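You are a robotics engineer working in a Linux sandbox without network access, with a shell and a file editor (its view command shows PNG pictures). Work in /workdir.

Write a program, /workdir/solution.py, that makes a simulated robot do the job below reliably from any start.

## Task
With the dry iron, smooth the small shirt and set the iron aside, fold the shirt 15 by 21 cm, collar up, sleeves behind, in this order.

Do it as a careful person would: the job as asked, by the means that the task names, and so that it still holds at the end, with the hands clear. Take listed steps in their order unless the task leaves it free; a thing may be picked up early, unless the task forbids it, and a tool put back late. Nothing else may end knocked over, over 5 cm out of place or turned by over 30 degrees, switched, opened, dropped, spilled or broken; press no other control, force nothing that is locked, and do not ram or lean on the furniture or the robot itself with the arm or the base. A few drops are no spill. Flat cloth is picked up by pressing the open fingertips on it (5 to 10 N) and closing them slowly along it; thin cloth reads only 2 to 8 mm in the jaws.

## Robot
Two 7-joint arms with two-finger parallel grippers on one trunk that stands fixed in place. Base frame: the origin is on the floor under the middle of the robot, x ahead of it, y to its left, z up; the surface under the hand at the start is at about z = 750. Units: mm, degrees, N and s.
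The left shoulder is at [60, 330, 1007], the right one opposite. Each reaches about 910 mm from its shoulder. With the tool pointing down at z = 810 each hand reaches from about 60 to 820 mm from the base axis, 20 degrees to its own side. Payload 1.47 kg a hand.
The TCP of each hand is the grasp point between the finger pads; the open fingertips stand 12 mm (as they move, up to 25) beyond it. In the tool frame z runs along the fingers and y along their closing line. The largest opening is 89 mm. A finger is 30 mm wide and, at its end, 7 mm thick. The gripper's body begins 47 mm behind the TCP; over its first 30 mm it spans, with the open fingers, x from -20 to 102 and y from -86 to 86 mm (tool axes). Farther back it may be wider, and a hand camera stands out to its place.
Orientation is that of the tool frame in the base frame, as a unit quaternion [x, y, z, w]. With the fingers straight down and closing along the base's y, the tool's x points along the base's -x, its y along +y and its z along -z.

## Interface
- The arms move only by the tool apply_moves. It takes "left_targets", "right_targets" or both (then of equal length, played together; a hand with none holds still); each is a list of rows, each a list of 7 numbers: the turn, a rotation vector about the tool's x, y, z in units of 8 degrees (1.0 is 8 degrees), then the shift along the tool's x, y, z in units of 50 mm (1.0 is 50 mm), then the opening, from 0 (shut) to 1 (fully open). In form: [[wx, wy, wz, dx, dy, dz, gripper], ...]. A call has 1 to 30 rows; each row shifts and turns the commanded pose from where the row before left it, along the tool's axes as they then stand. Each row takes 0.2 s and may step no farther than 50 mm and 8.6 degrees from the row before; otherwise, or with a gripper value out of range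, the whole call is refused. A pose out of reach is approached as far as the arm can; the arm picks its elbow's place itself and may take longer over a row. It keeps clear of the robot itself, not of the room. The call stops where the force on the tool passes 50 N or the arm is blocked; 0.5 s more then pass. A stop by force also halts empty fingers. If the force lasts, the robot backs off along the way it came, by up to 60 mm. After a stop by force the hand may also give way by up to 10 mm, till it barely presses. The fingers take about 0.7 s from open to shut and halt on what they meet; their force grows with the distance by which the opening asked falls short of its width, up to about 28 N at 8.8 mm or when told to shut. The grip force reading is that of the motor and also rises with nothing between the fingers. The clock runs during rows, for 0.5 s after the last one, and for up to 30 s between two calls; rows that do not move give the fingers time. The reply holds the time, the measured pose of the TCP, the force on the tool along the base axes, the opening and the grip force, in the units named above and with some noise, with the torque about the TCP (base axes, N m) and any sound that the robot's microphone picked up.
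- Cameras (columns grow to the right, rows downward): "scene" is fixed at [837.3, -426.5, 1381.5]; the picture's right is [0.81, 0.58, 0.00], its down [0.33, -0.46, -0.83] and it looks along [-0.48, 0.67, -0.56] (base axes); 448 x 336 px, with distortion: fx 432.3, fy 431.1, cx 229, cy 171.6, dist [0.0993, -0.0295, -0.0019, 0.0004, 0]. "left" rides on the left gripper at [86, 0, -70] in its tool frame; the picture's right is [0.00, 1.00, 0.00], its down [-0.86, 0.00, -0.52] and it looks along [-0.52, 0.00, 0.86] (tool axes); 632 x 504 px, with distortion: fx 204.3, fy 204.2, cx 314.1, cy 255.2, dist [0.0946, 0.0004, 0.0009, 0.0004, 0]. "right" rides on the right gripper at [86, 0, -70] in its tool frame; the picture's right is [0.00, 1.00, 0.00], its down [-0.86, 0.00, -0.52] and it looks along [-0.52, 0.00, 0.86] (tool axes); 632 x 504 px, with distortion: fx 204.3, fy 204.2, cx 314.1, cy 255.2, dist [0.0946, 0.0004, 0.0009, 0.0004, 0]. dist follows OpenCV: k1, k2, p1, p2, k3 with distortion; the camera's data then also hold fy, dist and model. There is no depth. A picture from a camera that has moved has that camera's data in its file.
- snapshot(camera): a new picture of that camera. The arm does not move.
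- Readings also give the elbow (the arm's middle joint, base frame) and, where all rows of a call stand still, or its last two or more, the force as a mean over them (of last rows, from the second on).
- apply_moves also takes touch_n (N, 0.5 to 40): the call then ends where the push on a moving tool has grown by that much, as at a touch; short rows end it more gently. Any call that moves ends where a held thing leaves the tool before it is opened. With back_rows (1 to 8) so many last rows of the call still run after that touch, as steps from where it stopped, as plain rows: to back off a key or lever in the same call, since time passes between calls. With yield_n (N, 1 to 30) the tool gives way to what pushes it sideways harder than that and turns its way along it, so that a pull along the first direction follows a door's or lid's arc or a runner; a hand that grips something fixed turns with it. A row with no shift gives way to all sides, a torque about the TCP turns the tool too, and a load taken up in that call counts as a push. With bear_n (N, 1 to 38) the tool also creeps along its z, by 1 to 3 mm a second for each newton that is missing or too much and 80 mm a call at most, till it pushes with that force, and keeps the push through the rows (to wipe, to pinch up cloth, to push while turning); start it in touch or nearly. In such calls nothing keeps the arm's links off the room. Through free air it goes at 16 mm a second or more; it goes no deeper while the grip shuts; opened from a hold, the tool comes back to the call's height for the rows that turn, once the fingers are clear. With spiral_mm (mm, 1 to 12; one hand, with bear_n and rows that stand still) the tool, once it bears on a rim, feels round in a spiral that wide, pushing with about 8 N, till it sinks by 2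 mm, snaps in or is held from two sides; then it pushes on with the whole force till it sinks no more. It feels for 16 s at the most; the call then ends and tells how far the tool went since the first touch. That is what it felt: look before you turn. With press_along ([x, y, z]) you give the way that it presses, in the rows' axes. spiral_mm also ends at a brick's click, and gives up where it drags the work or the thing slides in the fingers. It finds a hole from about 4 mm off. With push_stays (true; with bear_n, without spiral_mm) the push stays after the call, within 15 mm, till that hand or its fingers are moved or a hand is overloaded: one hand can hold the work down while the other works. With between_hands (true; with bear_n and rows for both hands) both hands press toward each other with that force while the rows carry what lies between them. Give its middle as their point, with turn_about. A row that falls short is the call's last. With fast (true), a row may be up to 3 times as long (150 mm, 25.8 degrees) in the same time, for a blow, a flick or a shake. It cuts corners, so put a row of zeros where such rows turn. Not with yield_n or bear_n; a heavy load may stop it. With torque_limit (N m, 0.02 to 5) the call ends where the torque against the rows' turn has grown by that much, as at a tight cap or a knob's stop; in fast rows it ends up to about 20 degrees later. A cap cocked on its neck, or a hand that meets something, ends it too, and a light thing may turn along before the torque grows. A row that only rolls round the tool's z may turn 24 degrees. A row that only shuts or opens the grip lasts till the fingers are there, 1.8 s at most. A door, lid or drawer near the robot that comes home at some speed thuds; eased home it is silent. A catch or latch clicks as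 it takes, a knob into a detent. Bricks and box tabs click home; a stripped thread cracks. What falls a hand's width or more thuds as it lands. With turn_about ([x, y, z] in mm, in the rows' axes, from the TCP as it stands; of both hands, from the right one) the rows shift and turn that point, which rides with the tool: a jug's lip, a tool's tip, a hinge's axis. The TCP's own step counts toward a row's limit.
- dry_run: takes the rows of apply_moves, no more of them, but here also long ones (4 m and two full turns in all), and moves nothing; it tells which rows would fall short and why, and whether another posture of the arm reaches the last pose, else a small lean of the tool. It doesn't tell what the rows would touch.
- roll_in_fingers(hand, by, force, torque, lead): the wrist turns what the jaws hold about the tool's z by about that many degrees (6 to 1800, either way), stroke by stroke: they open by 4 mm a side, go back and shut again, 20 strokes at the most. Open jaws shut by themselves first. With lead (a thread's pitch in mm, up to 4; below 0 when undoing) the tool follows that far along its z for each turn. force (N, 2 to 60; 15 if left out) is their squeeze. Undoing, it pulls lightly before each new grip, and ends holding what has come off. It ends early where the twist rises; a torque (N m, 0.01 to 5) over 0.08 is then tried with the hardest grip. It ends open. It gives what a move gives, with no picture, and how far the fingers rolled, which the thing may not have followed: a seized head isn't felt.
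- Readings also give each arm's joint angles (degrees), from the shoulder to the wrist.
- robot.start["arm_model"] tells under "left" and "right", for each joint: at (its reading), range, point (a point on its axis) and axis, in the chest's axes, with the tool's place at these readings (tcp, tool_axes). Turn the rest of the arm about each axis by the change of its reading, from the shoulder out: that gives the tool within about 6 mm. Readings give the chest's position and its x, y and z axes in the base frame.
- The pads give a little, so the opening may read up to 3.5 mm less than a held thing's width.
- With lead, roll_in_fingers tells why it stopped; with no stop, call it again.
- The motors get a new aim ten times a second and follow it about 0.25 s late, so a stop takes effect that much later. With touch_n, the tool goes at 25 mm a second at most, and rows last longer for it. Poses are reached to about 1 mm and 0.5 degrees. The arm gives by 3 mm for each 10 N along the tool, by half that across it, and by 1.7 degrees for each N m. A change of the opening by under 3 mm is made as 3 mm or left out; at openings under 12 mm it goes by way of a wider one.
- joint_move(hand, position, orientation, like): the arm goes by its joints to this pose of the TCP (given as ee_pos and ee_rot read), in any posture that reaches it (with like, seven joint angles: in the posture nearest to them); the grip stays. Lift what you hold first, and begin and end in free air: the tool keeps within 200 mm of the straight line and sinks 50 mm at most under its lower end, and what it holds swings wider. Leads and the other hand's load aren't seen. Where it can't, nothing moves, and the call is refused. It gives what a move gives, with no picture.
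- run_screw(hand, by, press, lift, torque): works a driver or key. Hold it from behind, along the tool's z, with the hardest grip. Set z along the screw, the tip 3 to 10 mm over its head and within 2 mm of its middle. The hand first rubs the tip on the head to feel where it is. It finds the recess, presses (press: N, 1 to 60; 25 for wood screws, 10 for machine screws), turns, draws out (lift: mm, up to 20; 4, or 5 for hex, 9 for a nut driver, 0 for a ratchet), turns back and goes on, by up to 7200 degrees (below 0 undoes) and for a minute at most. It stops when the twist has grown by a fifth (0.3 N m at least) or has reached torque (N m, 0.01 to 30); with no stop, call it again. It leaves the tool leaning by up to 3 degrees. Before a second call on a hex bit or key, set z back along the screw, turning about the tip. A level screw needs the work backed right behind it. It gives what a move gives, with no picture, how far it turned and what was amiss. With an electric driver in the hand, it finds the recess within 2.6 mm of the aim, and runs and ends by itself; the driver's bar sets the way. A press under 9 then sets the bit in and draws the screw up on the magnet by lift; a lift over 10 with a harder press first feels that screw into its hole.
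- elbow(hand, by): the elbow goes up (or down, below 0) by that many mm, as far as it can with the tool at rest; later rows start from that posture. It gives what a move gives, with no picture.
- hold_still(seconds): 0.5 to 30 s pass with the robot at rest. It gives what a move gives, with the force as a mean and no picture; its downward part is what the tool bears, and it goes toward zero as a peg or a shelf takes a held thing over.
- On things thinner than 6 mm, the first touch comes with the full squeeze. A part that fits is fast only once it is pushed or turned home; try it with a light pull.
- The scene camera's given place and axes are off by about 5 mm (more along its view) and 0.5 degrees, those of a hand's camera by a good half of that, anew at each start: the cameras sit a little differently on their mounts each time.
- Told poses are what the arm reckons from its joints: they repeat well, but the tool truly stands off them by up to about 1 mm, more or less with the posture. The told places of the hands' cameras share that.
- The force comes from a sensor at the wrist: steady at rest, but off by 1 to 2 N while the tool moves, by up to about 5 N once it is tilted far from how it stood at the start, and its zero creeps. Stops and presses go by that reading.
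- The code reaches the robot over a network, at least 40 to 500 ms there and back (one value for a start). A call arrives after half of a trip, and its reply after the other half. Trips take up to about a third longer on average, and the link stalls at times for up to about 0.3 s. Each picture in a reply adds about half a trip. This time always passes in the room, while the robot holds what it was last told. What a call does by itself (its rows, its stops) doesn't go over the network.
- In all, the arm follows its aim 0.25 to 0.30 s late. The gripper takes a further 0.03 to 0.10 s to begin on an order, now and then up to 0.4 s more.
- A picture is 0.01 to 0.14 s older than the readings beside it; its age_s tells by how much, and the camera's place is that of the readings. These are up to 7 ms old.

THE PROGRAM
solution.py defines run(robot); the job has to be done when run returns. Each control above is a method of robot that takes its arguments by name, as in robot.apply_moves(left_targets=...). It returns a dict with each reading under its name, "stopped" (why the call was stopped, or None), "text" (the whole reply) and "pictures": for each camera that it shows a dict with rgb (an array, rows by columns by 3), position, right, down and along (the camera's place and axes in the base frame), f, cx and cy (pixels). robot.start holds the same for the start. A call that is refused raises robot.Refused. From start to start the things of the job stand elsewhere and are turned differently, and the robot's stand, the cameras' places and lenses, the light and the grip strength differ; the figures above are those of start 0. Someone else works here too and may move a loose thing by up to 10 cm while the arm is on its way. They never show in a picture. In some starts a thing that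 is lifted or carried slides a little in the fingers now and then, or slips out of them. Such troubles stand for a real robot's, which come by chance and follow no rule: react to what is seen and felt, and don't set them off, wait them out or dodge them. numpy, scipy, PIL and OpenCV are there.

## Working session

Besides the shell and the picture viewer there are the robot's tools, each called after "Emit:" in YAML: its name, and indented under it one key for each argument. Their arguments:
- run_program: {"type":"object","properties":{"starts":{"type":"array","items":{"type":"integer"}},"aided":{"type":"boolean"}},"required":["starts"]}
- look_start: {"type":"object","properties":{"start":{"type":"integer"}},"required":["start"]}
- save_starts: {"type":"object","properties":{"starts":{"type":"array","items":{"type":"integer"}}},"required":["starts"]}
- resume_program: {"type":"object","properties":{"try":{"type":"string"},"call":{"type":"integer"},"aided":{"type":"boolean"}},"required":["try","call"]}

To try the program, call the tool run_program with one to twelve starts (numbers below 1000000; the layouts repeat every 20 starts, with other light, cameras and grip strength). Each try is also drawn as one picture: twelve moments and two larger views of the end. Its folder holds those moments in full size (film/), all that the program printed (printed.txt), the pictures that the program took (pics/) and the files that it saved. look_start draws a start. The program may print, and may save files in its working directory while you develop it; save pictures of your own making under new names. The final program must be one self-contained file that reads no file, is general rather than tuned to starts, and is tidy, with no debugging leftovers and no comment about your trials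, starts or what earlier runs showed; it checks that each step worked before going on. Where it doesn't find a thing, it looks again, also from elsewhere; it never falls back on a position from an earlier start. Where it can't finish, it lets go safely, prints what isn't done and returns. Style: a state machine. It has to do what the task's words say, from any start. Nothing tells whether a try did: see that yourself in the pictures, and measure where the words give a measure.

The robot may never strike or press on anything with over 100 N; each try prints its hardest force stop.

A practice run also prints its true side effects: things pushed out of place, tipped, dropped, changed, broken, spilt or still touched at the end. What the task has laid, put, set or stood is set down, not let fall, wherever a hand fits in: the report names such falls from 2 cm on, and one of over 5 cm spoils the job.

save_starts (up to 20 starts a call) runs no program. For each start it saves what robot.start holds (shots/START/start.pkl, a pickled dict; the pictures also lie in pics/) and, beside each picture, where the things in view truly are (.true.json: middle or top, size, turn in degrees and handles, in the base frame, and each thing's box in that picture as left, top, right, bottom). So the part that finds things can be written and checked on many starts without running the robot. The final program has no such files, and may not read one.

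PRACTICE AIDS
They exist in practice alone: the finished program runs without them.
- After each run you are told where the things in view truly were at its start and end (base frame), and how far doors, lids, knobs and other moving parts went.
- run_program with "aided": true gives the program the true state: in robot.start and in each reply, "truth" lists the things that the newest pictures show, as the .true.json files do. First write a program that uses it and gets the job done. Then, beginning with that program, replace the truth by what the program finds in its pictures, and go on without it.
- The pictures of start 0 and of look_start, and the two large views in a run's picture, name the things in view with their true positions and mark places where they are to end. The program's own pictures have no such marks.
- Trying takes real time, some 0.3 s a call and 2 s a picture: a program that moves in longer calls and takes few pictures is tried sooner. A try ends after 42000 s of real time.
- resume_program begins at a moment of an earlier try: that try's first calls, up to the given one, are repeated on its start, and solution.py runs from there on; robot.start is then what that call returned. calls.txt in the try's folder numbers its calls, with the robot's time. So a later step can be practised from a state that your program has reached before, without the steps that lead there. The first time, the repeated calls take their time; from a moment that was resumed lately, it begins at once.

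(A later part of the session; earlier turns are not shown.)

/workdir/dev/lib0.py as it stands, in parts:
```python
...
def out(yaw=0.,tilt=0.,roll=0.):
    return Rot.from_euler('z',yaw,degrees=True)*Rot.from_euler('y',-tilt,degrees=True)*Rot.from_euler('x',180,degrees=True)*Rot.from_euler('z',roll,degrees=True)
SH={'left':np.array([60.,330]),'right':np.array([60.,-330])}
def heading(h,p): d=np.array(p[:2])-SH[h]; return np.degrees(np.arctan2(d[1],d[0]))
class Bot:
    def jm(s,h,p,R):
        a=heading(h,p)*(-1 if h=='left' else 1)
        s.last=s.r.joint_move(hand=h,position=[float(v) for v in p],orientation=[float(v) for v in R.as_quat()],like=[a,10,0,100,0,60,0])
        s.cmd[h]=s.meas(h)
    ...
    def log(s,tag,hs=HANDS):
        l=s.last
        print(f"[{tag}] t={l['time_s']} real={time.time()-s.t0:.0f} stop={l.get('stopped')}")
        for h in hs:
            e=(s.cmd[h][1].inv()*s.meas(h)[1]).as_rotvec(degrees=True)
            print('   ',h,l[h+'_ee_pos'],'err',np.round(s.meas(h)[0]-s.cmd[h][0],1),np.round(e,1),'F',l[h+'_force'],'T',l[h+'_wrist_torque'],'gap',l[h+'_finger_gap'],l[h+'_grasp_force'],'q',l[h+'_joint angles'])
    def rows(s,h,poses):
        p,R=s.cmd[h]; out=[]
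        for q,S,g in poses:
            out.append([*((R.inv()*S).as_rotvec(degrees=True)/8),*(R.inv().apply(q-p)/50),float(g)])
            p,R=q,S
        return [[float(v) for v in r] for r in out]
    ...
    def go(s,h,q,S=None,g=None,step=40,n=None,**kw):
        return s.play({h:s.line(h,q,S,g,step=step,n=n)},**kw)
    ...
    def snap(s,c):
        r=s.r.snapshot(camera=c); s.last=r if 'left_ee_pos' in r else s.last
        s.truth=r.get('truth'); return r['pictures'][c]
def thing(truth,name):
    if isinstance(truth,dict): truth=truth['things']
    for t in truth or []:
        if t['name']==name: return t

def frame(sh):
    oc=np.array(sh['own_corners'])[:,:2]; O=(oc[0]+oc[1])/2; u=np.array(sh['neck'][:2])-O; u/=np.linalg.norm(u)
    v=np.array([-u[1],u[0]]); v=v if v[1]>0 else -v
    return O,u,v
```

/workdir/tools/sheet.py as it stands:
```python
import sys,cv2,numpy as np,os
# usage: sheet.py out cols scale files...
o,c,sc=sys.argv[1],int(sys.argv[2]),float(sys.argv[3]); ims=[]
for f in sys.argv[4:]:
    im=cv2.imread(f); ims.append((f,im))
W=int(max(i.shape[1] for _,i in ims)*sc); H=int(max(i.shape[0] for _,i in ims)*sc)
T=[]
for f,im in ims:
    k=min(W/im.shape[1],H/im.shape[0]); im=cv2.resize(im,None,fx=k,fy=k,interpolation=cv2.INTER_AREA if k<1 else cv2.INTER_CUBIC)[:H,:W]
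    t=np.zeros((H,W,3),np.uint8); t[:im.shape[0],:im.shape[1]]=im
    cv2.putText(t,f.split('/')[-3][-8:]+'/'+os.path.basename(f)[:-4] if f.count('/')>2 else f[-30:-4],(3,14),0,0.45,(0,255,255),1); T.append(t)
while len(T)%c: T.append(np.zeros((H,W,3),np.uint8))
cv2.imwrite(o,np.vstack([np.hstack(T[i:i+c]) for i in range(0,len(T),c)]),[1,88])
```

Emit:
run_program:
  starts: [1,4,2,7]
  aided: true

```text
start 1: the program ran to its end; ended at 65 s after 27 calls; force stops 0; side effects: none; picture: runs/004_start1/film.png
truly, at the start (base frame, mm): dry iron middle [618.0, 300.0, 816.0], turned 0.0 degrees; small shirt middle [504.0, -70.0, 752.0], its own corners (two of the hem, then the upper outer ends) [[347.0, -247.0, 751.0], [305.0, 57.0, 752.0], [652.0, 84.0, 753.0], [688.0, -176.0, 754.0]], the middle of its top edge [702.0, -42.0, 756.0], 100% lying open; heat dial of the iron middle [666.0, 302.0, 876.0], turned to 270.0 degrees (shut 0.0, open 270.0); socket switch middle [568.0, 422.0, 797.0], turned to 11.0 degrees (shut -11.0, open 11.0); iron rest middle [618.0, 300.0, 755.0], turned -88.0 degrees; iron plug middle [635.0, 422.0, 800.0], turned 0.0 degrees
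truly, at the end (base frame, mm): dry iron middle [663.0, 312.0, 817.0], turned -6.0 degrees; small shirt middle [508.0, -161.0, 753.0], its own corners (two of the hem, then the upper outer ends) [[336.0, -308.0, 751.0], [352.0, -7.0, 751.0], [648.0, -25.0, 751.0], [682.0, -278.0, 752.0]], the middle of its top edge [709.0, -145.0, 753.0], 96% lying open; heat dial of the iron middle [707.0, 249.0, 824.0], turned to 270.0 degrees (shut 0.0, open 270.0); socket switch middle [568.0, 422.0, 797.0], turned to 11.0 degrees (shut -11.0, open 11.0); iron plug middle [635.0, 422.0, 800.0], turned 0.0 degrees; iron rest middle [617.0, 298.0, 755.0], turned -88.0 degrees
truly, parts that move: heat dial of the iron turns from 0 (shut) to 270 (open) degrees: 270 at the start, 270 to 270 on the way, 270 at the end; socket switch turns from -11 (shut) to 11 (open) degrees: 11 at the start, 11 to 11 on the way, 11 at the end
0, -280.0, 753.0]], 'lies_open': 0.88, 'neck': [711.0, -146.0, 753.0]}
[stroke] t=28.8 real=621 stop=None
    left [431.2, -160.5, 887.0] err [ 2.5  1.3 -2.1] [ 0.6  0.6 -0.2] F [4.0, 0.8, -8.9] T [-0.17, 0.18, 0.07] gap 28.1 27.5 q [45.7, 22.6, 11.1, 106.9, -28.7, 37.0, 57.2]
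{'name': 'dry iron', 'centre': [478.0, -135.0, 870.0], 'size': [230.0, 115.0, 113.0], 'yaw': -18.0, 'tilt': 76, 'foot_top_z': [734.0, 1006.0], 'handles': [[438.0, -165.0, 864.0]]}
{'name': 'small shirt', 'centre': [508.0, -161.0, 753.0], 'corners': [[728.0, -97.0, 755.0], [352.0, -7.0, 751.0], [321.0, -286.0, 751.0], [573.0, -370.0, 753.0]], 'top_z': 770.0, 'own_corners': [[336.0, -308.0, 751.0], [352.0, -7.0, 751.0], [648.0, -25.0, 751.0], [682.0, -278.0, 752.0]], 'lies_open': 0.96, 'neck': [709.0, -145.0, 753.0]}
[still] t=50.1 real=844 stop=None
    left [430.1, -161.2, 887.9] err [ 1.4  0.6 -1.2] [ 0.1  0.4 -0.1] F [2.2, 0.8, -8.6] T [-0.25, 0.28, 0.06] gap 27.1 27.9 q [45.3, 22.4, 11.5, 107.0, -28.1, 36.7, 56.7]
[up] t=51.7 real=886 stop=None
    left [429.4, -161.3, 938.5] err [ 0.7  0.5 -0.6] [ 0.1  0.4 -0.1] F [2.4, 0.6, -8.7] T [-0.21, 0.24, 0.09] gap 27.1 28.3 q [44.6, 18.5, 13.1, 104.2, -24.5, 43.2, 53.0]
[over rest] t=56.2 real=944 stop=stopped in row 15 (left hand): the held thing left the tool; the commanded pose is now the measured one
    left [600.5, 302.9, 895.6] err [0. 0. 0.] [0. 0. 0.] F [-0.1, -0.4, 3.1] T [0.03, 0.14, 0.02] gap 0.0 22.1 q [10.2, 7.3, -7.1, 128.5, -0.6, 23.8, 4.0]
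{'name': 'dry iron', 'centre': [666.0, 303.0, 813.0], 'size': [230.0, 115.0, 113.0], 'yaw': -5.0, 'tilt': 85, 'foot_top_z': [728.0, 899.0], 'handles': [[640.0, 260.0, 824.0]]}
[touch] t=58.0 real=963 stop=stopped in row 1 (left hand): the held thing left the tool; the commanded pose is now the measured one
    left [601.1, 302.3, 894.5] err [0. 0. 0.] [0. 0. 0.] F [0.4, -0.4, 1.6] T [0.03, 0.12, 0.02] gap 0.0 22.3 q [10.2, 7.5, -7.1, 128.3, -0.6, 23.8, 4.0]
[off] t=61.3 real=981 stop=None
    left [559.9, 302.5, 1014.1] err [-1.2  0.2 -0.4] [0.1 0.2 0. ] F [0.6, -0.6, 0.3] T [0.06, 0.12, 0.03] gap 52.8 0.1 q [10.3, -9.8, -6.5, 126.8, -3.7, 42.4, 6.2]
{'name': 'small shirt', 'centre': [508.0, -161.0, 753.0], 'corners': [[728.0, -97.0, 755.0], [352.0, -7.0, 751.0], [321.0, -286.0, 751.0], [573.0, -370.0, 753.0]], 'top_z': 771.0, 'own_corners': [[336.0, -308.0, 751.0], [352.0, -7.0, 751.0], [648.0, -25.0, 751.0], [682.0, -278.0, 752.0]], 'lies_open': 0.96, 'neck': [709.0, -145.0, 753.0]}

start 4: the program crashed; ended at 4 s after 2 calls; force stops 0; side effects: none; picture: runs/004_start4/film.png
truly, at the start (base frame, mm): dry iron middle [668.0, 301.0, 816.0], turned 0.0 degrees; small shirt middle [548.0, -71.0, 752.0], its own corners (two of the hem, then the upper outer ends) [[694.0, 115.0, 751.0], [754.0, -186.0, 751.0], [409.0, -232.0, 753.0], [357.0, 25.0, 754.0]], the middle of its top edge [351.0, -110.0, 756.0], 100% lying open; socket switch middle [618.0, 422.0, 797.0], turned to 11.0 degrees (shut -11.0, open 11.0); heat dial of the iron middle [716.0, 302.0, 876.0], turned to 270.0 degrees (shut 0.0, open 270.0); iron plug middle [685.0, 422.0, 800.0], turned 0.0 degrees; iron rest middle [668.0, 300.0, 755.0], turned -88.0 degrees
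truly, at the end (base frame, mm): dry iron middle [668.0, 301.0, 816.0], turned 0.0 degrees; small shirt middle [548.0, -71.0, 752.0], its own corners (two of the hem, then the upper outer ends) [[694.0, 115.0, 751.0], [754.0, -186.0, 751.0], [409.0, -232.0, 753.0], [357.0, 25.0, 754.0]], the middle of its top edge [351.0, -110.0, 756.0], 100% lying open; handkerchief middle [676.0, -426.0, 751.0], its own corners [[551.0, -295.0, 751.0], [542.0, -533.0, 752.0], [785.0, -546.0, 752.0], [794.0, -308.0, 751.0]], 100% lying open; socket switch middle [618.0, 422.0, 797.0], turned to 11.0 degrees (shut -11.0, open 11.0); heat dial of the iron middle [716.0, 302.0, 876.0], turned to 270.0 degrees (shut 0.0, open 270.0); iron plug middle [685.0, 422.0, 800.0], turned 0.0 degrees; iron rest middle [668.0, 300.0, 755.0], turned -88.0 degrees
truly, parts that move: socket switch turns from -11 (shut) to 11 (open) degrees: 11 at the start, 11 to 11 on the way, 11 at the end; heat dial of the iron turns from 0 (shut) to 270 (open) degrees: 270 at the start, 270 to 270 on the way, 270 at the end
Traceback (most recent call last):
  File "solution.py", line 139, in run
    elif k==(11,-2): fold_test(robot,b,tr,dict(op=30,n=6,asym=1))
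                     ~~~~~~~~~^^^^^^^^^^^^^^^^^^^^^^^^^^^^^^^^^^^
  File "solution.py", line 113, in fold_test
    b.jm('left',W(G['left'][0],s*G['left'][1]+60,900),Rr['left']); b.log('jm')
    ~~~~^^^^^^^^^^^^^^^^^^^^^^^^^^^^^^^^^^^^^^^^^^^^^^^^^^^^^^^^^
  File "solution.py", line 15, in jm
    s.last=s.r.joint_move(hand=h,position=[float(v) for v in p],orientation=[float(v) for v in R.as_quat()],like=[a,10,0,100,0,60,0])
           ~~~~~~~~~~~~~~^^^^^^^^^^^^^^^^^^^^^^^^^^^^^^^^^^^^^^^^^^^^^^^^^^^^^^^^^^^^^^^^^^^^^^^^^^^^^^^^^^^^^^^^^^^^^^^^^^^^^^^^^^^^
Refused: it found no way there; nothing moved

start 2: the program crashed; ended at 31 s after 12 calls; force stops 0; side effects: small shirt is still touched; picture: runs/004_start2/film.png
truly, at the start (base frame, mm): dry iron middle [568.0, 250.0, 816.0], turned 0.0 degrees; small shirt middle [448.0, -120.0, 752.0], its own corners (two of the hem, then the upper outer ends) [[632.0, 27.0, 751.0], [621.0, -280.0, 752.0], [275.0, -245.0, 753.0], [284.0, 17.0, 753.0]], the middle of its top edge [247.0, -113.0, 756.0], 100% lying open; heat dial of the iron middle [616.0, 252.0, 876.0], turned to 270.0 degrees (shut 0.0, open 270.0); socket switch middle [518.0, 372.0, 797.0], turned to 11.0 degrees (shut -11.0, open 11.0); iron plug middle [585.0, 372.0, 800.0], turned 0.0 degrees; iron rest middle [568.0, 250.0, 755.0], turned -88.0 degrees
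truly, at the end (base frame, mm): dry iron middle [568.0, 250.0, 816.0], turned 0.0 degrees; small shirt middle [448.0, -146.0, 756.0], its own corners (two of the hem, then the upper outer ends) [[636.0, -10.0, 751.0], [613.0, -272.0, 751.0], [278.0, -270.0, 756.0], [288.0, -9.0, 754.0]], the middle of its top edge [248.0, -139.0, 756.0], 93% lying open; handkerchief middle [576.0, -476.0, 751.0], its own corners [[451.0, -345.0, 751.0], [442.0, -583.0, 752.0], [684.0, -596.0, 752.0], [694.0, -359.0, 751.0]], 100% lying open; ironing basin middle [313.0, -640.0, 780.0], turned -95.0 degrees
truly, parts that move: heat dial of the iron turns from 0 (shut) to 270 (open) degrees: 270 at the start, 270 to 270 on the way, 270 at the end; socket switch turns from -11 (shut) to 11 (open) degrees: 11 at the start, 11 to 11 on the way, 11 at the end
 0. 0.] F [0.8, 0.7, 7.2] T [-0.09, 0.02, -0.01] gap 2.3 28.4 q [75.8, 68.1, -31.5, 47.8, 31.1, 70.0, 49.5]
[touch] t=19.8 real=315 stop=stopped in row 5 (right hand): the force on the tool changed by as much as was asked; the commanded pose now lies on the row's line, as far along as the tool got
    right [595.0, -246.0, 776.4] err [0. 0. 0.] [0. 0. 0.] F [0.4, 0.1, 1.3] T [-0.01, 0.03, 0.0] gap 45.6 0.2 q [18.1, 29.3, -9.7, 111.6, 7.5, 39.6, 5.8]
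[pinch] t=29.2 real=870 stop=None
    right [596.0, -246.2, 777.3] err [0. 0. 0.] [0. 0. 0.] F [-1.0, 0.1, 7.1] T [0.02, 0.04, 0.01] gap 7.6 9.9 q [17.9, 29.3, -9.6, 111.4, 7.6, 39.7, 5.7]
SHORT ['left hand out of reach, approached as far as the arm can: row 2 (row 2: the arm would meet the other arm; short by 14.0 mm and 0.0 degrees)']
[arc] t=30.7 real=971 stop=None
    left [388.3, -295.5, 806.2] err [0. 0. 0.] [0. 0. 0.] F [-0.1, 0.5, 0.0] T [-0.08, -0.03, 0.0] gap 2.3 28.0 q [75.7, 65.2, -31.6, 48.0, 30.0, 73.0, 49.6]
    right [594.8, -243.1, 793.7] err [0. 0. 0.] [0. 0. 0.] F [0.1, 0.1, -0.2] T [-0.02, 0.04, 0.01] gap 7.2 9.4 q [18.6, 27.5, -10.0, 110.9, 6.7, 42.4, 6.8]
{'name': 'small shirt', 'centre': [448.0, -146.0, 756.0], 'corners': [[649.0, -32.0, 751.0], [405.0, 74.0, 755.0], [244.0, -207.0, 753.0], [613.0, -272.0, 751.0]], 'top_z': 796.0, 'own_corners': [[636.0, -10.0, 751.0], [613.0, -272.0, 751.0], [278.0, -270.0, 756.0], [288.0, -9.0, 754.0]], 'lies_open': 0.92, 'neck': [248.0, -139.0, 756.0]}
Traceback (most recent call last):
  File "solution.py", line 140, in run
    elif k==(9,-3): fold_test(robot,b,tr,dict(op=45,n=8,asym=0))
                    ~~~~~~~~~^^^^^^^^^^^^^^^^^^^^^^^^^^^^^^^^^^^
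  File "solution.py", line 128, in fold_test
    b.play({h:[at(h,t) for t in np.radians(np.linspace(a0,a1,9)[1:])] for h in HANDS}); b.log('arc')
    ~~~~~~^^^^^^^^^^^^^^^^^^^^^^^^^^^^^^^^^^^^^^^^^^^^^^^^^^^^^^^^^^^^^^^^^^^^^^^^^^^^
  File "solution.py", line 41, in play
    s.last=s.r.apply_moves(**a,**kw)
           ~~~~~~~~~~~~~~~^^^^^^^^^^
Refused: row 1 steps farther than a row can; nothing moved

start 7: the program ran to its end; ended at 52 s after 18 calls; force stops 0; side effects: none; picture: runs/004_start7/film.png
truly, at the start (base frame, mm): dry iron middle [718.0, 350.0, 816.0], turned 0.0 degrees; small shirt middle [598.0, -20.0, 752.0], its own corners (two of the hem, then the upper outer ends) [[772.0, 139.0, 751.0], [782.0, -168.0, 751.0], [434.0, -157.0, 753.0], [425.0, 106.0, 753.0]], the middle of its top edge [397.0, -27.0, 756.0], 100% lying open; socket switch middle [668.0, 472.0, 797.0], turned to 11.0 degrees (shut -11.0, open 11.0); heat dial of the iron middle [766.0, 352.0, 876.0], turned to 270.0 degrees (shut 0.0, open 270.0); iron plug middle [735.0, 472.0, 800.0], turned 0.0 degrees; iron rest middle [718.0, 350.0, 755.0], turned -88.0 degrees
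truly, at the end (base frame, mm): dry iron middle [718.0, 350.0, 816.0], turned 0.0 degrees; small shirt middle [606.0, -11.0, 758.0], its own corners (two of the hem, then the upper outer ends) [[771.0, 128.0, 751.0], [730.0, -96.0, 751.0], [537.0, -101.0, 752.0], [428.0, 76.0, 752.0]], the middle of its top edge [424.0, -57.0, 752.0], 75% lying open; heat dial of the iron middle [766.0, 352.0, 876.0], turned to 270.0 degrees (shut 0.0, open 270.0); iron rest middle [718.0, 350.0, 755.0], turned -88.0 degrees
truly, parts that move: socket switch turns from -11 (shut) to 11 (open) degrees: 11 at the start, 11 to 11 on the way, 11 at the end; heat dial of the iron turns from 0 (shut) to 270 (open) degrees: 270 at the start, 270 to 270 on the way, 270 at the end
8, 836.5] err [-3.7 -0.  -4.5] [ 0.5 -0.2 -0.1] F [-5.8, 1.0, 2.3] T [0.0, 0.3, -0.12] gap 5.2 5.9 q [12.0, 77.1, 47.4, 20.6, -45.8, 89.1, -65.0]
{'name': 'small shirt', 'centre': [605.0, -12.0, 772.0], 'corners': [[771.0, 127.0, 751.0], [529.0, 179.0, 755.0], [407.0, -99.0, 751.0], [808.0, -65.0, 760.0]], 'top_z': 882.0, 'own_corners': [[771.0, 127.0, 751.0], [739.0, -95.0, 780.0], [528.0, -93.0, 784.0], [428.0, 76.0, 753.0]], 'lies_open': 0.72, 'neck': [422.0, -59.0, 753.0]}
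SHORT ['right hand out of reach, approached as far as the arm can: row 1 (row 1: the arm is stretched; short by 11.0 mm and 0.0 degrees)']
[arc] t=39.7 real=1583 stop=None
    left [550.3, -74.5, 894.8] err [0. 0. 0.] [0. 0. 0.] F [7.8, -3.4, -2.8] T [0.04, -0.14, -0.19] gap 3.3 28.2 q [-0.7, 35.1, 43.7, 97.0, -10.7, 43.8, -46.9]
    right [735.0, -86.7, 836.8] err [0. 0. 0.] [0. 0. 0.] F [-7.7, 2.4, 3.1] T [-0.02, 0.23, -0.16] gap 5.5 7.4 q [12.0, 76.7, 47.0, 21.5, -45.2, 88.8, -64.5]
{'name': 'small shirt', 'centre': [606.0, -7.0, 773.0], 'corners': [[812.0, -55.0, 758.0], [771.0, 127.0, 751.0], [428.0, 76.0, 753.0], [415.0, -98.0, 751.0]], 'top_z': 880.0, 'own_corners': [[771.0, 127.0, 751.0], [738.0, -92.0, 782.0], [536.0, -78.0, 784.0], [428.0, 76.0, 753.0]], 'lies_open': 0.69, 'neck': [426.0, -57.0, 756.0]}
SHORT ['right hand out of reach, approached as far as the arm can: row 2 (row 2: the arm is stretched; short by 10.0 mm and 0.0 degrees)']
[up] t=46.1 real=1739 stop=None
    left [548.5, -74.6, 935.0] err [0. 0. 0.] [0. 0. 0.] F [0.1, -0.5, 0.2] T [0.08, 0.0, -0.01] gap 40.0 0.1 q [-1.6, 32.1, 45.3, 94.5, -8.8, 48.9, -46.6]
    right [736.4, -90.6, 866.2] err [0. 0. 0.] [0. 0. 0.] F [0.1, 0.1, 0.0] T [-0.01, 0.02, 0.0] gap 40.0 0.0 q [12.1, 72.5, 39.4, 23.3, -37.6, 88.7, -65.5]
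[look] t=51.0 real=1759 stop=None
    left [401.1, 300.0, 950.0] err [1.1 0.  0. ] [ 0.1  0.  -0.1] F [0.0, -0.5, -0.2] T [0.07, 0.01, 0.0] gap 88.8 0.0 q [-29.2, -28.0, 31.0, 142.6, 15.7, 62.8, -8.5]
    right [448.4, -20.4, 958.5] err [ 0.4 -0.4 -1.5] [-0.  -0.  -0.4] F [0.0, 0.2, 0.3] T [0.0, 0.01, -0.02] gap 88.8 0.0 q [-12.2, -12.1, 55.1, 135.2, -22.2, 30.9, 61.0]
{'name': 'small shirt', 'centre': [606.0, -11.0, 758.0], 'corners': [[771.0, 128.0, 751.0], [529.0, 179.0, 755.0], [411.0, -98.0, 751.0], [807.0, -74.0, 756.0]], 'top_z': 798.0, 'own_corners': [[771.0, 128.0, 751.0], [730.0, -96.0, 751.0], [537.0, -101.0, 752.0], [428.0, 76.0, 752.0]], 'lies_open': 0.75, 'neck': [424.0, -57.0, 752.0]}
```

```bash
ls /workdir/runs
```

```text
002_start1
003_start0
004_start1
004_start2
004_start4
004_start7
```

```bash
cd /workdir; for s in 1 2 7; do echo "=== $s"; grep -v '^left_\|^right_\|^chest' runs/004_start$s/printed.txt | sed "s/'corners'.*'top_z'/top/; s/'size': \[230.0, 115.0, 113.0\], //; s/the commanded pose.*//" | cut -c1-210 | head -48; done
```

```text
=== 1
[jm] t=2.3 real=6 stop=None
    left [396.5, 238.6, 1091.5] err [0. 0. 0.] [0. 0. 0.] F [-0.2, 0.0, 0.1] T [0.0, -0.02, 0.0] gap 88.8 0.0 q [83.7, -42.8, -45.1, 118.7, -28.9, 93.8, -134.9]
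    right [329.3, -380.1, 949.7] err [0. 0. 0.] [0. 0. 0.] F [0.3, -0.2, 0.4] T [0.0, 0.07, 0.05] gap 88.8 0.1 q [3.2, -60.7, -43.0, 166.9, 2.7, 53.6, -76.8]
[jm] t=6.0 real=17 stop=None
    left [564.1, 302.0, 980.7] err [0. 0. 0.] [0. 0. 0.] F [0.2, -0.7, 0.8] T [0.07, 0.09, 0.03] gap 88.8 0.0 q [7.7, -6.6, -4.1, 128.8, -2.7, 37.9, 5.3]
[at] t=8.6 real=27 stop=None
    left [598.6, 302.6, 859.2] err [0.6 0.6 0.2] [-0.1 -0.2  0.1] F [0.6, -0.2, 0.9] T [0.0, 0.12, 0.01] gap 53.5 0.0 q [7.0, 11.4, -3.9, 129.8, -0.7, 19.0, 3.8]
[shut] t=10.0 real=35 stop=None
    left [598.2, 301.6, 859.4] err [ 0.2 -0.4  0.4] [-0.  -0.2  0.1] F [0.1, -0.5, 0.9] T [-0.02, 0.09, -0.07] gap 28.3 27.8 q [7.1, 11.3, -4.0, 129.9, -0.9, 19.0, 4.1]
[lift] t=11.9 real=56 stop=None
    left [597.2, 302.0, 899.1] err [-0.8  0.   0.1] [0.2 0.  0.3] F [-0.2, -0.5, -8.1] T [0.09, 0.15, 0.04] gap 28.3 27.5 q [7.3, 6.4, -4.1, 128.5, -2.0, 25.1, 4.8]
[still] t=13.2 real=71 stop=None
    left [598.1, 301.9, 898.8] err [ 0.1 -0.1 -0.2] [0.1 0.  0.2] F [0.2, -0.3, -8.1] T [0.03, 0.2, 0.01] gap 28.3 27.5 q [7.3, 6.6, -4.1, 128.4, -2.0, 25.1, 4.8]
{'name': 'dry iron', 'centre': [630.0, 301.0, 858.0], 'yaw': 0.0, 'tilt': 16, 'foot_top_z': [772.0, 945.0], 'handles': [[594.0, 302.0, 895.0]]}
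[over shirt] t=16.8 real=156 stop=None
    left [448.0, -10.5, 892.4] err [ 4.  -0.5  8.4] [ 0.5  0.9 -0.5] F [5.7, 3.1, 2.5] T [0.21, -0.13, 0.31] gap 29.2 27.5 q [28.3, 4.2, 14.5, 132.0, -21.7, 26.3, 41.1]
{'name': 'dry iron', 'centre': [492.0, -9.0, 855.0], 'yaw': -19.0, 'tilt': 36, 'foot_top_z': [734.0, 975.0], 'handles': [[447.0, -11.0, 880.0]]}
[touch] t=18.6 real=213 stop=stopped in row 3 (left hand): the force on the tool changed by as much as was asked; 
    left [449.2, -10.7, 893.0] err [0. 0. 0.] [0. 0. 0.] F [4.1, 1.2, -8.4] T [0.11, -0.02, 0.25] gap 29.5 27.4 q [28.2, 4.2, 14.5, 131.9, -22.0, 26.2, 41.7]
[bear] t=20.3 real=260 stop=None
    left [450.0, -10.9, 892.5] err [0. 0. 0.] [0. 0. 0.] F [3.9, 1.2, -6.4] T [0.07, 0.05, 0.22] gap 29.5 27.8 q [28.2, 4.4, 14.5, 131.8, -22.0, 26.0, 41.6]
time_s: 20.3
left joints allow a turn about the tool's z of: [220.0, -130.0]
[stroke] t=22.5 real=310 stop=None
    left [548.7, -11.8, 889.1] err [0. 0. 0.] [0. 0. 0.] F [0.6, -0.2, -7.6] T [-0.02, 0.26, 0.03] gap 29.2 27.8 q [24.0, 17.8, 12.5, 114.9, -19.2, 28.9, 31.1]
{'name': 'dry iron', 'centre': [587.0, -11.0, 846.0], 'yaw': -19.0, 'tilt': 28, 'foot_top_z': [739.0, 954.0], 'handles': [[547.0, -12.0, 878.0]]}
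{'name': 'small shirt', 'centre': [516.0, -71.0, 752.0], top: 768.0, 'own_corners': [[353.0, -239.0, 751.0], [336.0, 65.0, 751.0], [661.0, 79.0, 751.0], [695.0, -180.0, 752.0]], 'lies_open': 1.0, 'neck': [712.0
[stroke] t=25.8 real=399 stop=None
    left [550.6, -159.6, 889.1] err [1.9 2.2 0. ] [ 0.8  0.4 -0.1] F [2.5, 1.8, -4.4] T [0.17, 0.23, 0.16] gap 29.2 27.8 q [38.9, 36.1, 10.9, 86.1, -24.9, 42.2, 43.7]
{'name': 'dry iron', 'centre': [589.0, -158.0, 847.0], 'yaw': -19.0, 'tilt': 28, 'foot_top_z': [738.0, 955.0], 'handles': [[549.0, -160.0, 878.0]]}
{'name': 'small shirt', 'centre': [518.0, -167.0, 754.0], top: 778.0, 'own_corners': [[338.0, -291.0, 751.0], [406.0, -8.0, 752.0], [641.0, -32.0, 752.0], [684.0, -280.0, 753.0]], 'lies_open': 0.88, 'neck': [71
[stroke] t=28.8 real=621 stop=None
    left [431.2, -160.5, 887.0] err [ 2.5  1.3 -2.1] [ 0.6  0.6 -0.2] F [4.0, 0.8, -8.9] T [-0.17, 0.18, 0.07] gap 28.1 27.5 q [45.7, 22.6, 11.1, 106.9, -28.7, 37.0, 57.2]
{'name': 'dry iron', 'centre': [478.0, -135.0, 870.0], 'yaw': -18.0, 'tilt': 76, 'foot_top_z': [734.0, 1006.0], 'handles': [[438.0, -165.0, 864.0]]}
{'name': 'small shirt', 'centre': [508.0, -161.0, 753.0], top: 770.0, 'own_corners': [[336.0, -308.0, 751.0], [352.0, -7.0, 751.0], [648.0, -25.0, 751.0], [682.0, -278.0, 752.0]], 'lies_open': 0.96, 'neck': [70
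[still] t=50.1 real=844 stop=None
    left [430.1, -161.2, 887.9] err [ 1.4  0.6 -1.2] [ 0.1  0.4 -0.1] F [2.2, 0.8, -8.6] T [-0.25, 0.28, 0.06] gap 27.1 27.9 q [45.3, 22.4, 11.5, 107.0, -28.1, 36.7, 56.7]
[up] t=51.7 real=886 stop=None
    left [429.4, -161.3, 938.5] err [ 0.7  0.5 -0.6] [ 0.1  0.4 -0.1] F [2.4, 0.6, -8.7] T [-0.21, 0.24, 0.09] gap 27.1 28.3 q [44.6, 18.5, 13.1, 104.2, -24.5, 43.2, 53.0]
[over rest] t=56.2 real=944 stop=stopped in row 15 (left hand): the held thing left the tool; 
    left [600.5, 302.9, 895.6] err [0. 0. 0.] [0. 0. 0.] F [-0.1, -0.4, 3.1] T [0.03, 0.14, 0.02] gap 0.0 22.1 q [10.2, 7.3, -7.1, 128.5, -0.6, 23.8, 4.0]
{'name': 'dry iron', 'centre': [666.0, 303.0, 813.0], 'yaw': -5.0, 'tilt': 85, 'foot_top_z': [728.0, 899.0], 'handles': [[640.0, 260.0, 824.0]]}
[touch] t=58.0 real=963 stop=stopped in row 1 (left hand): the held thing left the tool; 
    left [601.1, 302.3, 894.5] err [0. 0. 0.] [0. 0. 0.] F [0.4, -0.4, 1.6] T [0.03, 0.12, 0.02] gap 0.0 22.3 q [10.2, 7.5, -7.1, 128.3, -0.6, 23.8, 4.0]
[off] t=61.3 real=981 stop=None
    left [559.9, 302.5, 1014.1] err [-1.2  0.2 -0.4] [0.1 0.2 0. ] F [0.6, -0.6, 0.3] T [0.06, 0.12, 0.03] gap 52.8 0.1 q [10.3, -9.8, -6.5, 126.8, -3.7, 42.4, 6.2]
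{'name': 'small shirt', 'centre': [508.0, -161.0, 753.0], top: 771.0, 'own_corners': [[336.0, -308.0, 751.0], [352.0, -7.0, 751.0], [648.0, -25.0, 751.0], [682.0, -278.0, 752.0]], 'lies_open': 0.96, 'neck': [70
=== 2
[jm] t=8.2 real=26 stop=None
    left [390.7, -238.1, 900.1] err [0. 0. 0.] [0. 0. 0.] F [-0.1, 0.3, -0.3] T [-0.04, -0.01, 0.01] gap 88.9 0.1 q [83.1, 47.5, -39.0, 67.7, 28.7, 74.1, 44.0]
    right [594.1, -247.1, 900.0] err [0.2 0.  0.1] [ 0.   0.1 -0.1] F [-0.1, 0.2, -0.1] T [-0.02, -0.02, 0.0] gap 88.9 0.1 q [19.7, 17.6, -12.0, 106.3, 4.2, 56.7, 7.9]
[low] t=10.6 real=40 stop=None
    left [388.2, -297.6, 791.4] err [-0.1  0.   1.4] [-0.2 -0.2  0. ] F [-0.1, 0.2, -0.6] T [-0.04, -0.02, 0.0] gap 44.8 0.0 q [75.7, 67.1, -32.1, 47.1, 31.3, 72.2, 49.5]
    right [594.8, -246.3, 789.9] err [ 0.6  0.6 -0.1] [0.1 0.1 0. ] F [0.0, 0.1, 0.0] T [-0.02, 0.0, 0.0] gap 45.6 0.0 q [18.3, 27.7, -10.1, 111.5, 7.1, 41.3, 6.0]
[touch] t=12.5 real=69 stop=stopped in row 5 (left hand): the force on the tool changed by as much as was asked; 
    left [387.8, -298.2, 775.4] err [0. 0. 0.] [0. 0. 0.] F [-0.1, 0.3, 1.3] T [-0.1, -0.07, 0.0] gap 45.2 0.1 q [75.6, 68.3, -31.5, 47.4, 31.3, 70.5, 49.4]
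[pinch] t=17.7 real=262 stop=None
    left [388.5, -299.3, 776.4] err [0. 0. 0.] [0. 0. 0.] F [0.8, 0.7, 7.2] T [-0.09, 0.02, -0.01] gap 2.3 28.4 q [75.8, 68.1, -31.5, 47.8, 31.1, 70.0, 49.5]
[touch] t=19.8 real=315 stop=stopped in row 5 (right hand): the force on the tool changed by as much as was asked; 
    right [595.0, -246.0, 776.4] err [0. 0. 0.] [0. 0. 0.] F [0.4, 0.1, 1.3] T [-0.01, 0.03, 0.0] gap 45.6 0.2 q [18.1, 29.3, -9.7, 111.6, 7.5, 39.6, 5.8]
[pinch] t=29.2 real=870 stop=None
    right [596.0, -246.2, 777.3] err [0. 0. 0.] [0. 0. 0.] F [-1.0, 0.1, 7.1] T [0.02, 0.04, 0.01] gap 7.6 9.9 q [17.9, 29.3, -9.6, 111.4, 7.6, 39.7, 5.7]
SHORT ['left hand out of reach, approached as far as the arm can: row 2 (row 2: the arm would meet the other arm; short by 14.0 mm and 0.0 degrees)']
[arc] t=30.7 real=971 stop=None
    left [388.3, -295.5, 806.2] err [0. 0. 0.] [0. 0. 0.] F [-0.1, 0.5, 0.0] T [-0.08, -0.03, 0.0] gap 2.3 28.0 q [75.7, 65.2, -31.6, 48.0, 30.0, 73.0, 49.6]
    right [594.8, -243.1, 793.7] err [0. 0. 0.] [0. 0. 0.] F [0.1, 0.1, -0.2] T [-0.02, 0.04, 0.01] gap 7.2 9.4 q [18.6, 27.5, -10.0, 110.9, 6.7, 42.4, 6.8]
{'name': 'small shirt', 'centre': [448.0, -146.0, 756.0], top: 796.0, 'own_corners': [[636.0, -10.0, 751.0], [613.0, -272.0, 751.0], [278.0, -270.0, 756.0], [288.0, -9.0, 754.0]], 'lies_open': 0.92, 'neck': [24
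Traceback (most recent call last):
  File "solution.py", line 140, in run
    elif k==(9,-3): fold_test(robot,b,tr,dict(op=45,n=8,asym=0))
                    ~~~~~~~~~^^^^^^^^^^^^^^^^^^^^^^^^^^^^^^^^^^^
  File "solution.py", line 128, in fold_test
    b.play({h:[at(h,t) for t in np.radians(np.linspace(a0,a1,9)[1:])] for h in HANDS}); b.log('arc')
    ~~~~~~^^^^^^^^^^^^^^^^^^^^^^^^^^^^^^^^^^^^^^^^^^^^^^^^^^^^^^^^^^^^^^^^^^^^^^^^^^^^
  File "solution.py", line 41, in play
    s.last=s.r.apply_moves(**a,**kw)
           ~~~~~~~~~~~~~~~^^^^^^^^^^
Refused: row 1 steps farther than a row can; nothing moved
=== 7
[jm] t=6.0 real=18 stop=None
    left [549.3, -152.3, 900.1] err [0. 0. 0.] [0. 0. 0.] F [0.5, -0.3, 0.0] T [0.04, 0.05, -0.03] gap 88.8 0.1 q [11.6, 43.7, 40.9, 81.6, -16.1, 49.4, -38.7]
    right [742.2, -153.5, 899.9] err [ 0.2  0.  -0.4] [-0.2 -0.2 -0.2] F [0.0, -0.2, 0.1] T [0.03, 0.01, 0.0] gap 88.8 0.1 q [-0.2, 67.4, 53.6, 34.0, -48.1, 90.8, -65.3]
[low] t=8.5 real=42 stop=None
    left [551.9, -211.2, 790.7] err [0.5 0.8 0.7] [0.1 0.2 0.1] F [0.3, -0.5, 0.0] T [0.08, 0.05, -0.03] gap 35.9 0.1 q [23.1, 60.0, 34.1, 69.6, -20.7, 42.8, -36.2]
    right [741.6, -153.8, 789.7] err [ 0.  -0.1 -0.3] [-0.1  0.1 -0.1] F [0.1, 0.0, 0.1] T [0.0, 0.01, 0.0] gap 35.9 0.0 q [-6.4, 71.2, 51.0, 49.4, -49.2, 75.9, -60.8]
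[touch] t=10.2 real=68 stop=stopped in row 4 (left hand): the force on the tool changed by as much as was asked; 
    left [552.7, -211.8, 780.5] err [0. 0. 0.] [0. 0. 0.] F [0.2, -0.5, 0.8] T [0.07, 0.01, -0.01] gap 35.9 0.0 q [23.5, 61.2, 33.7, 69.1, -20.8, 42.2, -36.4]
[pinch] t=23.5 real=467 stop=None
    left [553.5, -212.5, 780.2] err [0. 0. 0.] [0. 0. 0.] F [0.5, -0.8, 6.5] T [0.06, 0.04, -0.02] gap 3.3 9.5 q [23.6, 61.3, 33.7, 68.9, -20.7, 42.0, -36.4]
[touch] t=25.9 real=707 stop=stopped in row 5 (right hand): the force on the tool changed by as much as was asked; 
    right [741.6, -153.6, 776.9] err [0. 0. 0.] [0. 0. 0.] F [0.6, 0.0, 2.2] T [-0.03, 0.06, 0.0] gap 35.9 0.3 q [-6.2, 72.1, 50.3, 49.6, -49.2, 74.6, -60.7]
[pinch] t=35.0 real=1336 stop=None
    right [742.1, -153.7, 777.0] err [0. 0. 0.] [0. 0. 0.] F [-2.8, 0.1, 7.9] T [-0.1, 0.1, -0.04] gap 4.8 4.8 q [-6.1, 72.1, 50.0, 49.4, -48.9, 74.4, -60.6]
[arc] t=38.0 real=1509 stop=None
    left [551.0, -96.4, 896.7] err [ 1.3  0.6 -0. ] [0.1 0.  0.3] F [6.9, -1.8, -2.3] T [-0.01, -0.11, -0.17] gap 3.3 27.7 q [3.0, 37.3, 42.5, 93.0, -12.2, 45.1, -44.4]
    right [736.3, -90.8, 836.5] err [-3.7 -0.  -4.5] [ 0.5 -0.2 -0.1] F [-5.8, 1.0, 2.3] T [0.0, 0.3, -0.12] gap 5.2 5.9 q [12.0, 77.1, 47.4, 20.6, -45.8, 89.1, -65.0]
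{'name': 'small shirt', 'centre': [605.0, -12.0, 772.0], top: 882.0, 'own_corners': [[771.0, 127.0, 751.0], [739.0, -95.0, 780.0], [528.0, -93.0, 784.0], [428.0, 76.0, 753.0]], 'lies_open': 0.72, 'neck': [422.0
SHORT ['right hand out of reach, approached as far as the arm can: row 1 (row 1: the arm is stretched; short by 11.0 mm and 0.0 degrees)']
[arc] t=39.7 real=1583 stop=None
    left [550.3, -74.5, 894.8] err [0. 0. 0.] [0. 0. 0.] F [7.8, -3.4, -2.8] T [0.04, -0.14, -0.19] gap 3.3 28.2 q [-0.7, 35.1, 43.7, 97.0, -10.7, 43.8, -46.9]
    right [735.0, -86.7, 836.8] err [0. 0. 0.] [0. 0. 0.] F [-7.7, 2.4, 3.1] T [-0.02, 0.23, -0.16] gap 5.5 7.4 q [12.0, 76.7, 47.0, 21.5, -45.2, 88.8, -64.5]
{'name': 'small shirt', 'centre': [606.0, -7.0, 773.0], top: 880.0, 'own_corners': [[771.0, 127.0, 751.0], [738.0, -92.0, 782.0], [536.0, -78.0, 784.0], [428.0, 76.0, 753.0]], 'lies_open': 0.69, 'neck': [426.0,
SHORT ['right hand out of reach, approached as far as the arm can: row 2 (row 2: the arm is stretched; short by 10.0 mm and 0.0 degrees)']
[up] t=46.1 real=1739 stop=None
    left [548.5, -74.6, 935.0] err [0. 0. 0.] [0. 0. 0.] F [0.1, -0.5, 0.2] T [0.08, 0.0, -0.01] gap 40.0 0.1 q [-1.6, 32.1, 45.3, 94.5, -8.8, 48.9, -46.6]
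    right [736.4, -90.6, 866.2] err [0. 0. 0.] [0. 0. 0.] F [0.1, 0.1, 0.0] T [-0.01, 0.02, 0.0] gap 40.0 0.0 q [12.1, 72.5, 39.4, 23.3, -37.6, 88.7, -65.5]
[look] t=51.0 real=1759 stop=None
    left [401.1, 300.0, 950.0] err [1.1 0.  0. ] [ 0.1  0.  -0.1] F [0.0, -0.5, -0.2] T [0.07, 0.01, 0.0] gap 88.8 0.0 q [-29.2, -28.0, 31.0, 142.6, 15.7, 62.8, -8.5]
    right [448.4, -20.4, 958.5] err [ 0.4 -0.4 -1.5] [-0.  -0.  -0.4] F [0.0, 0.2, 0.3] T [0.0, 0.01, -0.02] gap 88.8 0.0 q [-12.2, -12.1, 55.1, 135.2, -22.2, 30.9, 61.0]
{'name': 'small shirt', 'centre': [606.0, -11.0, 758.0], top: 798.0, 'own_corners': [[771.0, 128.0, 751.0], [730.0, -96.0, 751.0], [537.0, -101.0, 752.0], [428.0, 76.0, 752.0]], 'lies_open': 0.75, 'neck': [424.
```

View /workdir/runs/004_start1/film.png

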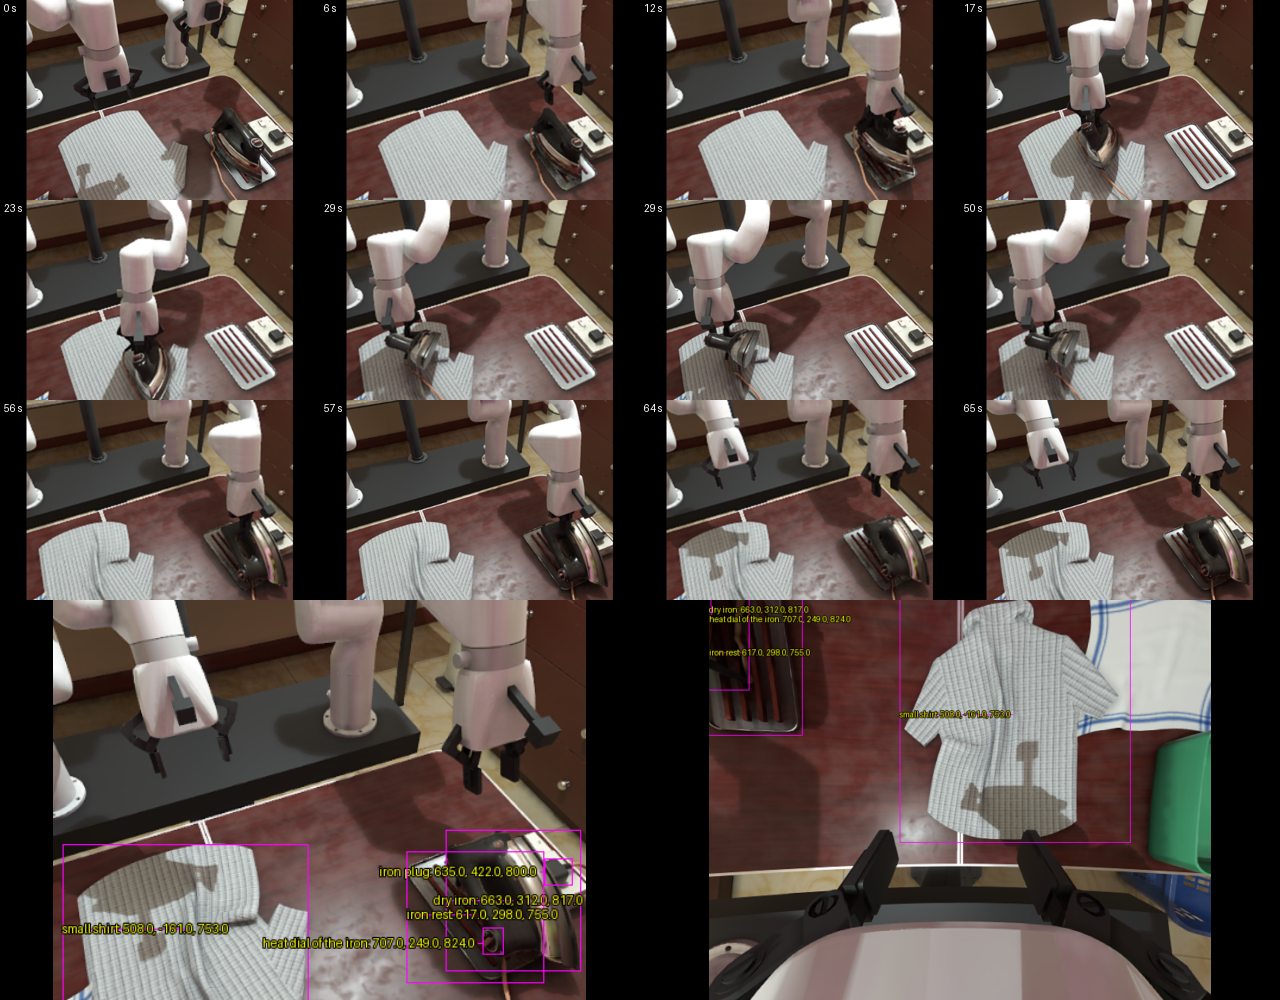

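View /workdir/runs/004_start7/film.png

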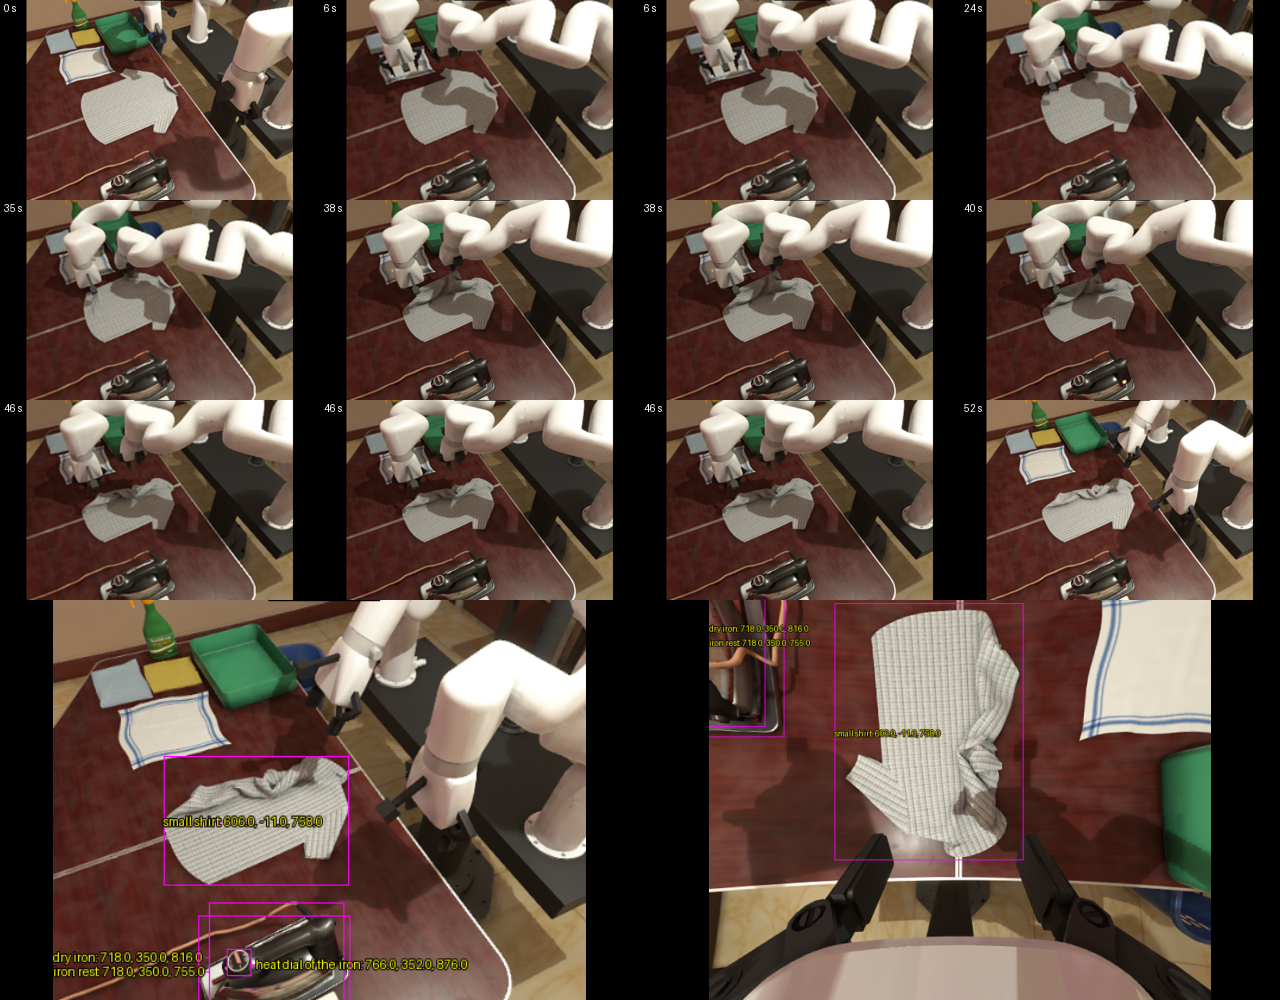

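```bash
cd /workdir; ls runs/004_start{1,2,7}/pics/*.png | tr '\n' ' '; python3 tools/sheet.py out/s.jpg 3 1 $(ls runs/004_start1/pics/*.png | grep -v 000_ | head -6) $(ls runs/004_start2/pics/*.png | grep -v 000_) $(ls runs/004_start7/pics/*.png | grep -v 000_ | grep -v scene)
```

```text
runs/004_start1/pics/000_left.png runs/004_start1/pics/000_right.png runs/004_start1/pics/000_scene.png runs/004_start1/pics/004_left.png runs/004_start1/pics/010_left.png runs/004_start1/pics/012_scene.png runs/004_start1/pics/017_right.png runs/004_start1/pics/019_right.png runs/004_start1/pics/022_scene.png runs/004_start1/pics/028_scene.png runs/004_start1/pics/034_right.png runs/004_start2/pics/000_left.png runs/004_start2/pics/000_right.png runs/004_start2/pics/000_scene.png runs/004_start2/pics/008_left.png runs/004_start2/pics/012_right.png runs/004_start2/pics/014_scene.png runs/004_start7/pics/000_left.png runs/004_start7/pics/000_right.png runs/004_start7/pics/000_scene.png runs/004_start7/pics/008_left.png runs/004_start7/pics/012_right.png runs/004_start7/pics/014_scene.png runs/004_start7/pics/016_scene.png runs/004_start7/pics/020_scene.png runs/004_start7/pics/022_right.png 
```

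View /workdir/out/s.jpg

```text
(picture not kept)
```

```bash
cd /workdir; cat > dev/e3.py <<'E'
def iron_test(robot,b,tr,tilt,dz,offs):
    iron=thing(tr,'dry iron'); L=('left',)
    h=np.array(iron['handles'][0]); R=out(0,tilt)
    b.jm('left',h+[-20,0,70],R)
    for dx in offs:
        b.go('left',h+[dx,0,dz],R,g=0.5,step=25)
        b.go('left',b.cmd['left'][0],g=0.); b.log(f'shut {dx}',L)
        b.go('left',b.cmd['left'][0]+[0,0,50],step=10)
        print('  lifted',{k:v for k,v in thing(b.last['truth'],'dry iron').items() if k in('centre','yaw','tilt','handles')})
        b.last=robot.hold_still(seconds=1.0); b.log('still',L)
        print('  ',{k:v for k,v in thing(b.last['truth'],'dry iron').items() if k in('centre','yaw','tilt','handles')})
        b.snap('scene')
        b.go('left',h+[dx,0,dz-1],step=10); b.log('down',L)
        b.go('left',b.cmd['left'][0],g=0.5)
        iron=thing(b.last['truth'],'dry iron'); h=np.array(iron['handles'][0]); R=out(iron['yaw'],tilt)
        print('  ',{k:v for k,v in iron.items() if k in('centre','yaw','tilt','handles')})

def dry(robot,b,plans):
    r=robot.dry_run(**{h+'_targets':b.rows(h,pl) for h,pl in plans.items()})
    return r
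def dry_test(robot,b,tr):
    sh=thing(tr,'small shirt'); O,u,v=frame(sh)
    def W(U,V,z): return np.r_[O+U*u+V*v,z]
    b.jm('right',[380,-300,950],out(10,0)); b.jm('left',[380,300,950],out(-10,0)); b.log('home')
    first=True
    for s in (-1,1):
        own,cross=('right','left') if s<0 else ('left','right')
        G=[(28,130),(232,192)]; G.sort(key=lambda g:W(g[0],s*g[1],0)[0]); G={cross:G[0],own:G[1]}
        def path(h,R):
            U,V=G[h]; d=V-75
            return [(W(U,s*V,860),R,.4),(W(U,s*V,777),R,.4)]+[(W(U,s*(75+d*np.cos(t)),785+(d-8)*np.sin(t)),R,.4) for t in np.radians([45,90,135,180])]
        print('side',s,{h:(np.round(W(G[h][0],s*G[h][1],0)[:2]),round(np.linalg.norm(W(G[h][0],s*G[h][1],0)[:2]-SH[h]))) for h in G})
        for name,yc,yo,tc,to in (('rad',0,0,0,0),('rad',0,0,20,0),('rad',0,0,35,0),('rad',0,0,20,20),('rad',0,0,35,25),('sw',30,0,20,0),('sw',30,0,35,0),('sw',30,30,35,25),('sw',15,15,35,25),('back',130,0,0,0),('back',130,0,0,20)):
            Rc=out(heading(cross,W(G[cross][0],s*G[cross][1],0))+s*yc,tc); Ro=out(heading(own,W(G[own][0],s*G[own][1],0))-s*yo,to)
            r=dry(robot,b,{cross:path(cross,Rc),own:path(own,Ro)})
            if first: print(r); first=False
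            print('  ',name,yc,yo,tc,to,'->',r['text'].replace('\n',' | ')[:330])

def run(robot):
    b=Bot(robot); tr=robot.start['truth']; c=thing(tr,'small shirt')['centre']; n=thing(tr,'small shirt')['neck']
    k=(round(c[0]/50),round((c[1]-30)/50),int(n[0]>c[0]))
    if k==(10,-2,1): iron_test(robot,b,tr,0,-4,[4,-12,20])
    elif k==(10,-3,1): iron_test(robot,b,tr,25,-4,[-12,20,4])
    elif k==(12,-1,0): iron_test(robot,b,tr,0,-14,[4,-12,-24])
    else: dry_test(robot,b,tr)
E
cat dev/lib0.py dev/e3.py > solution.py
```

```text
(no output)
```

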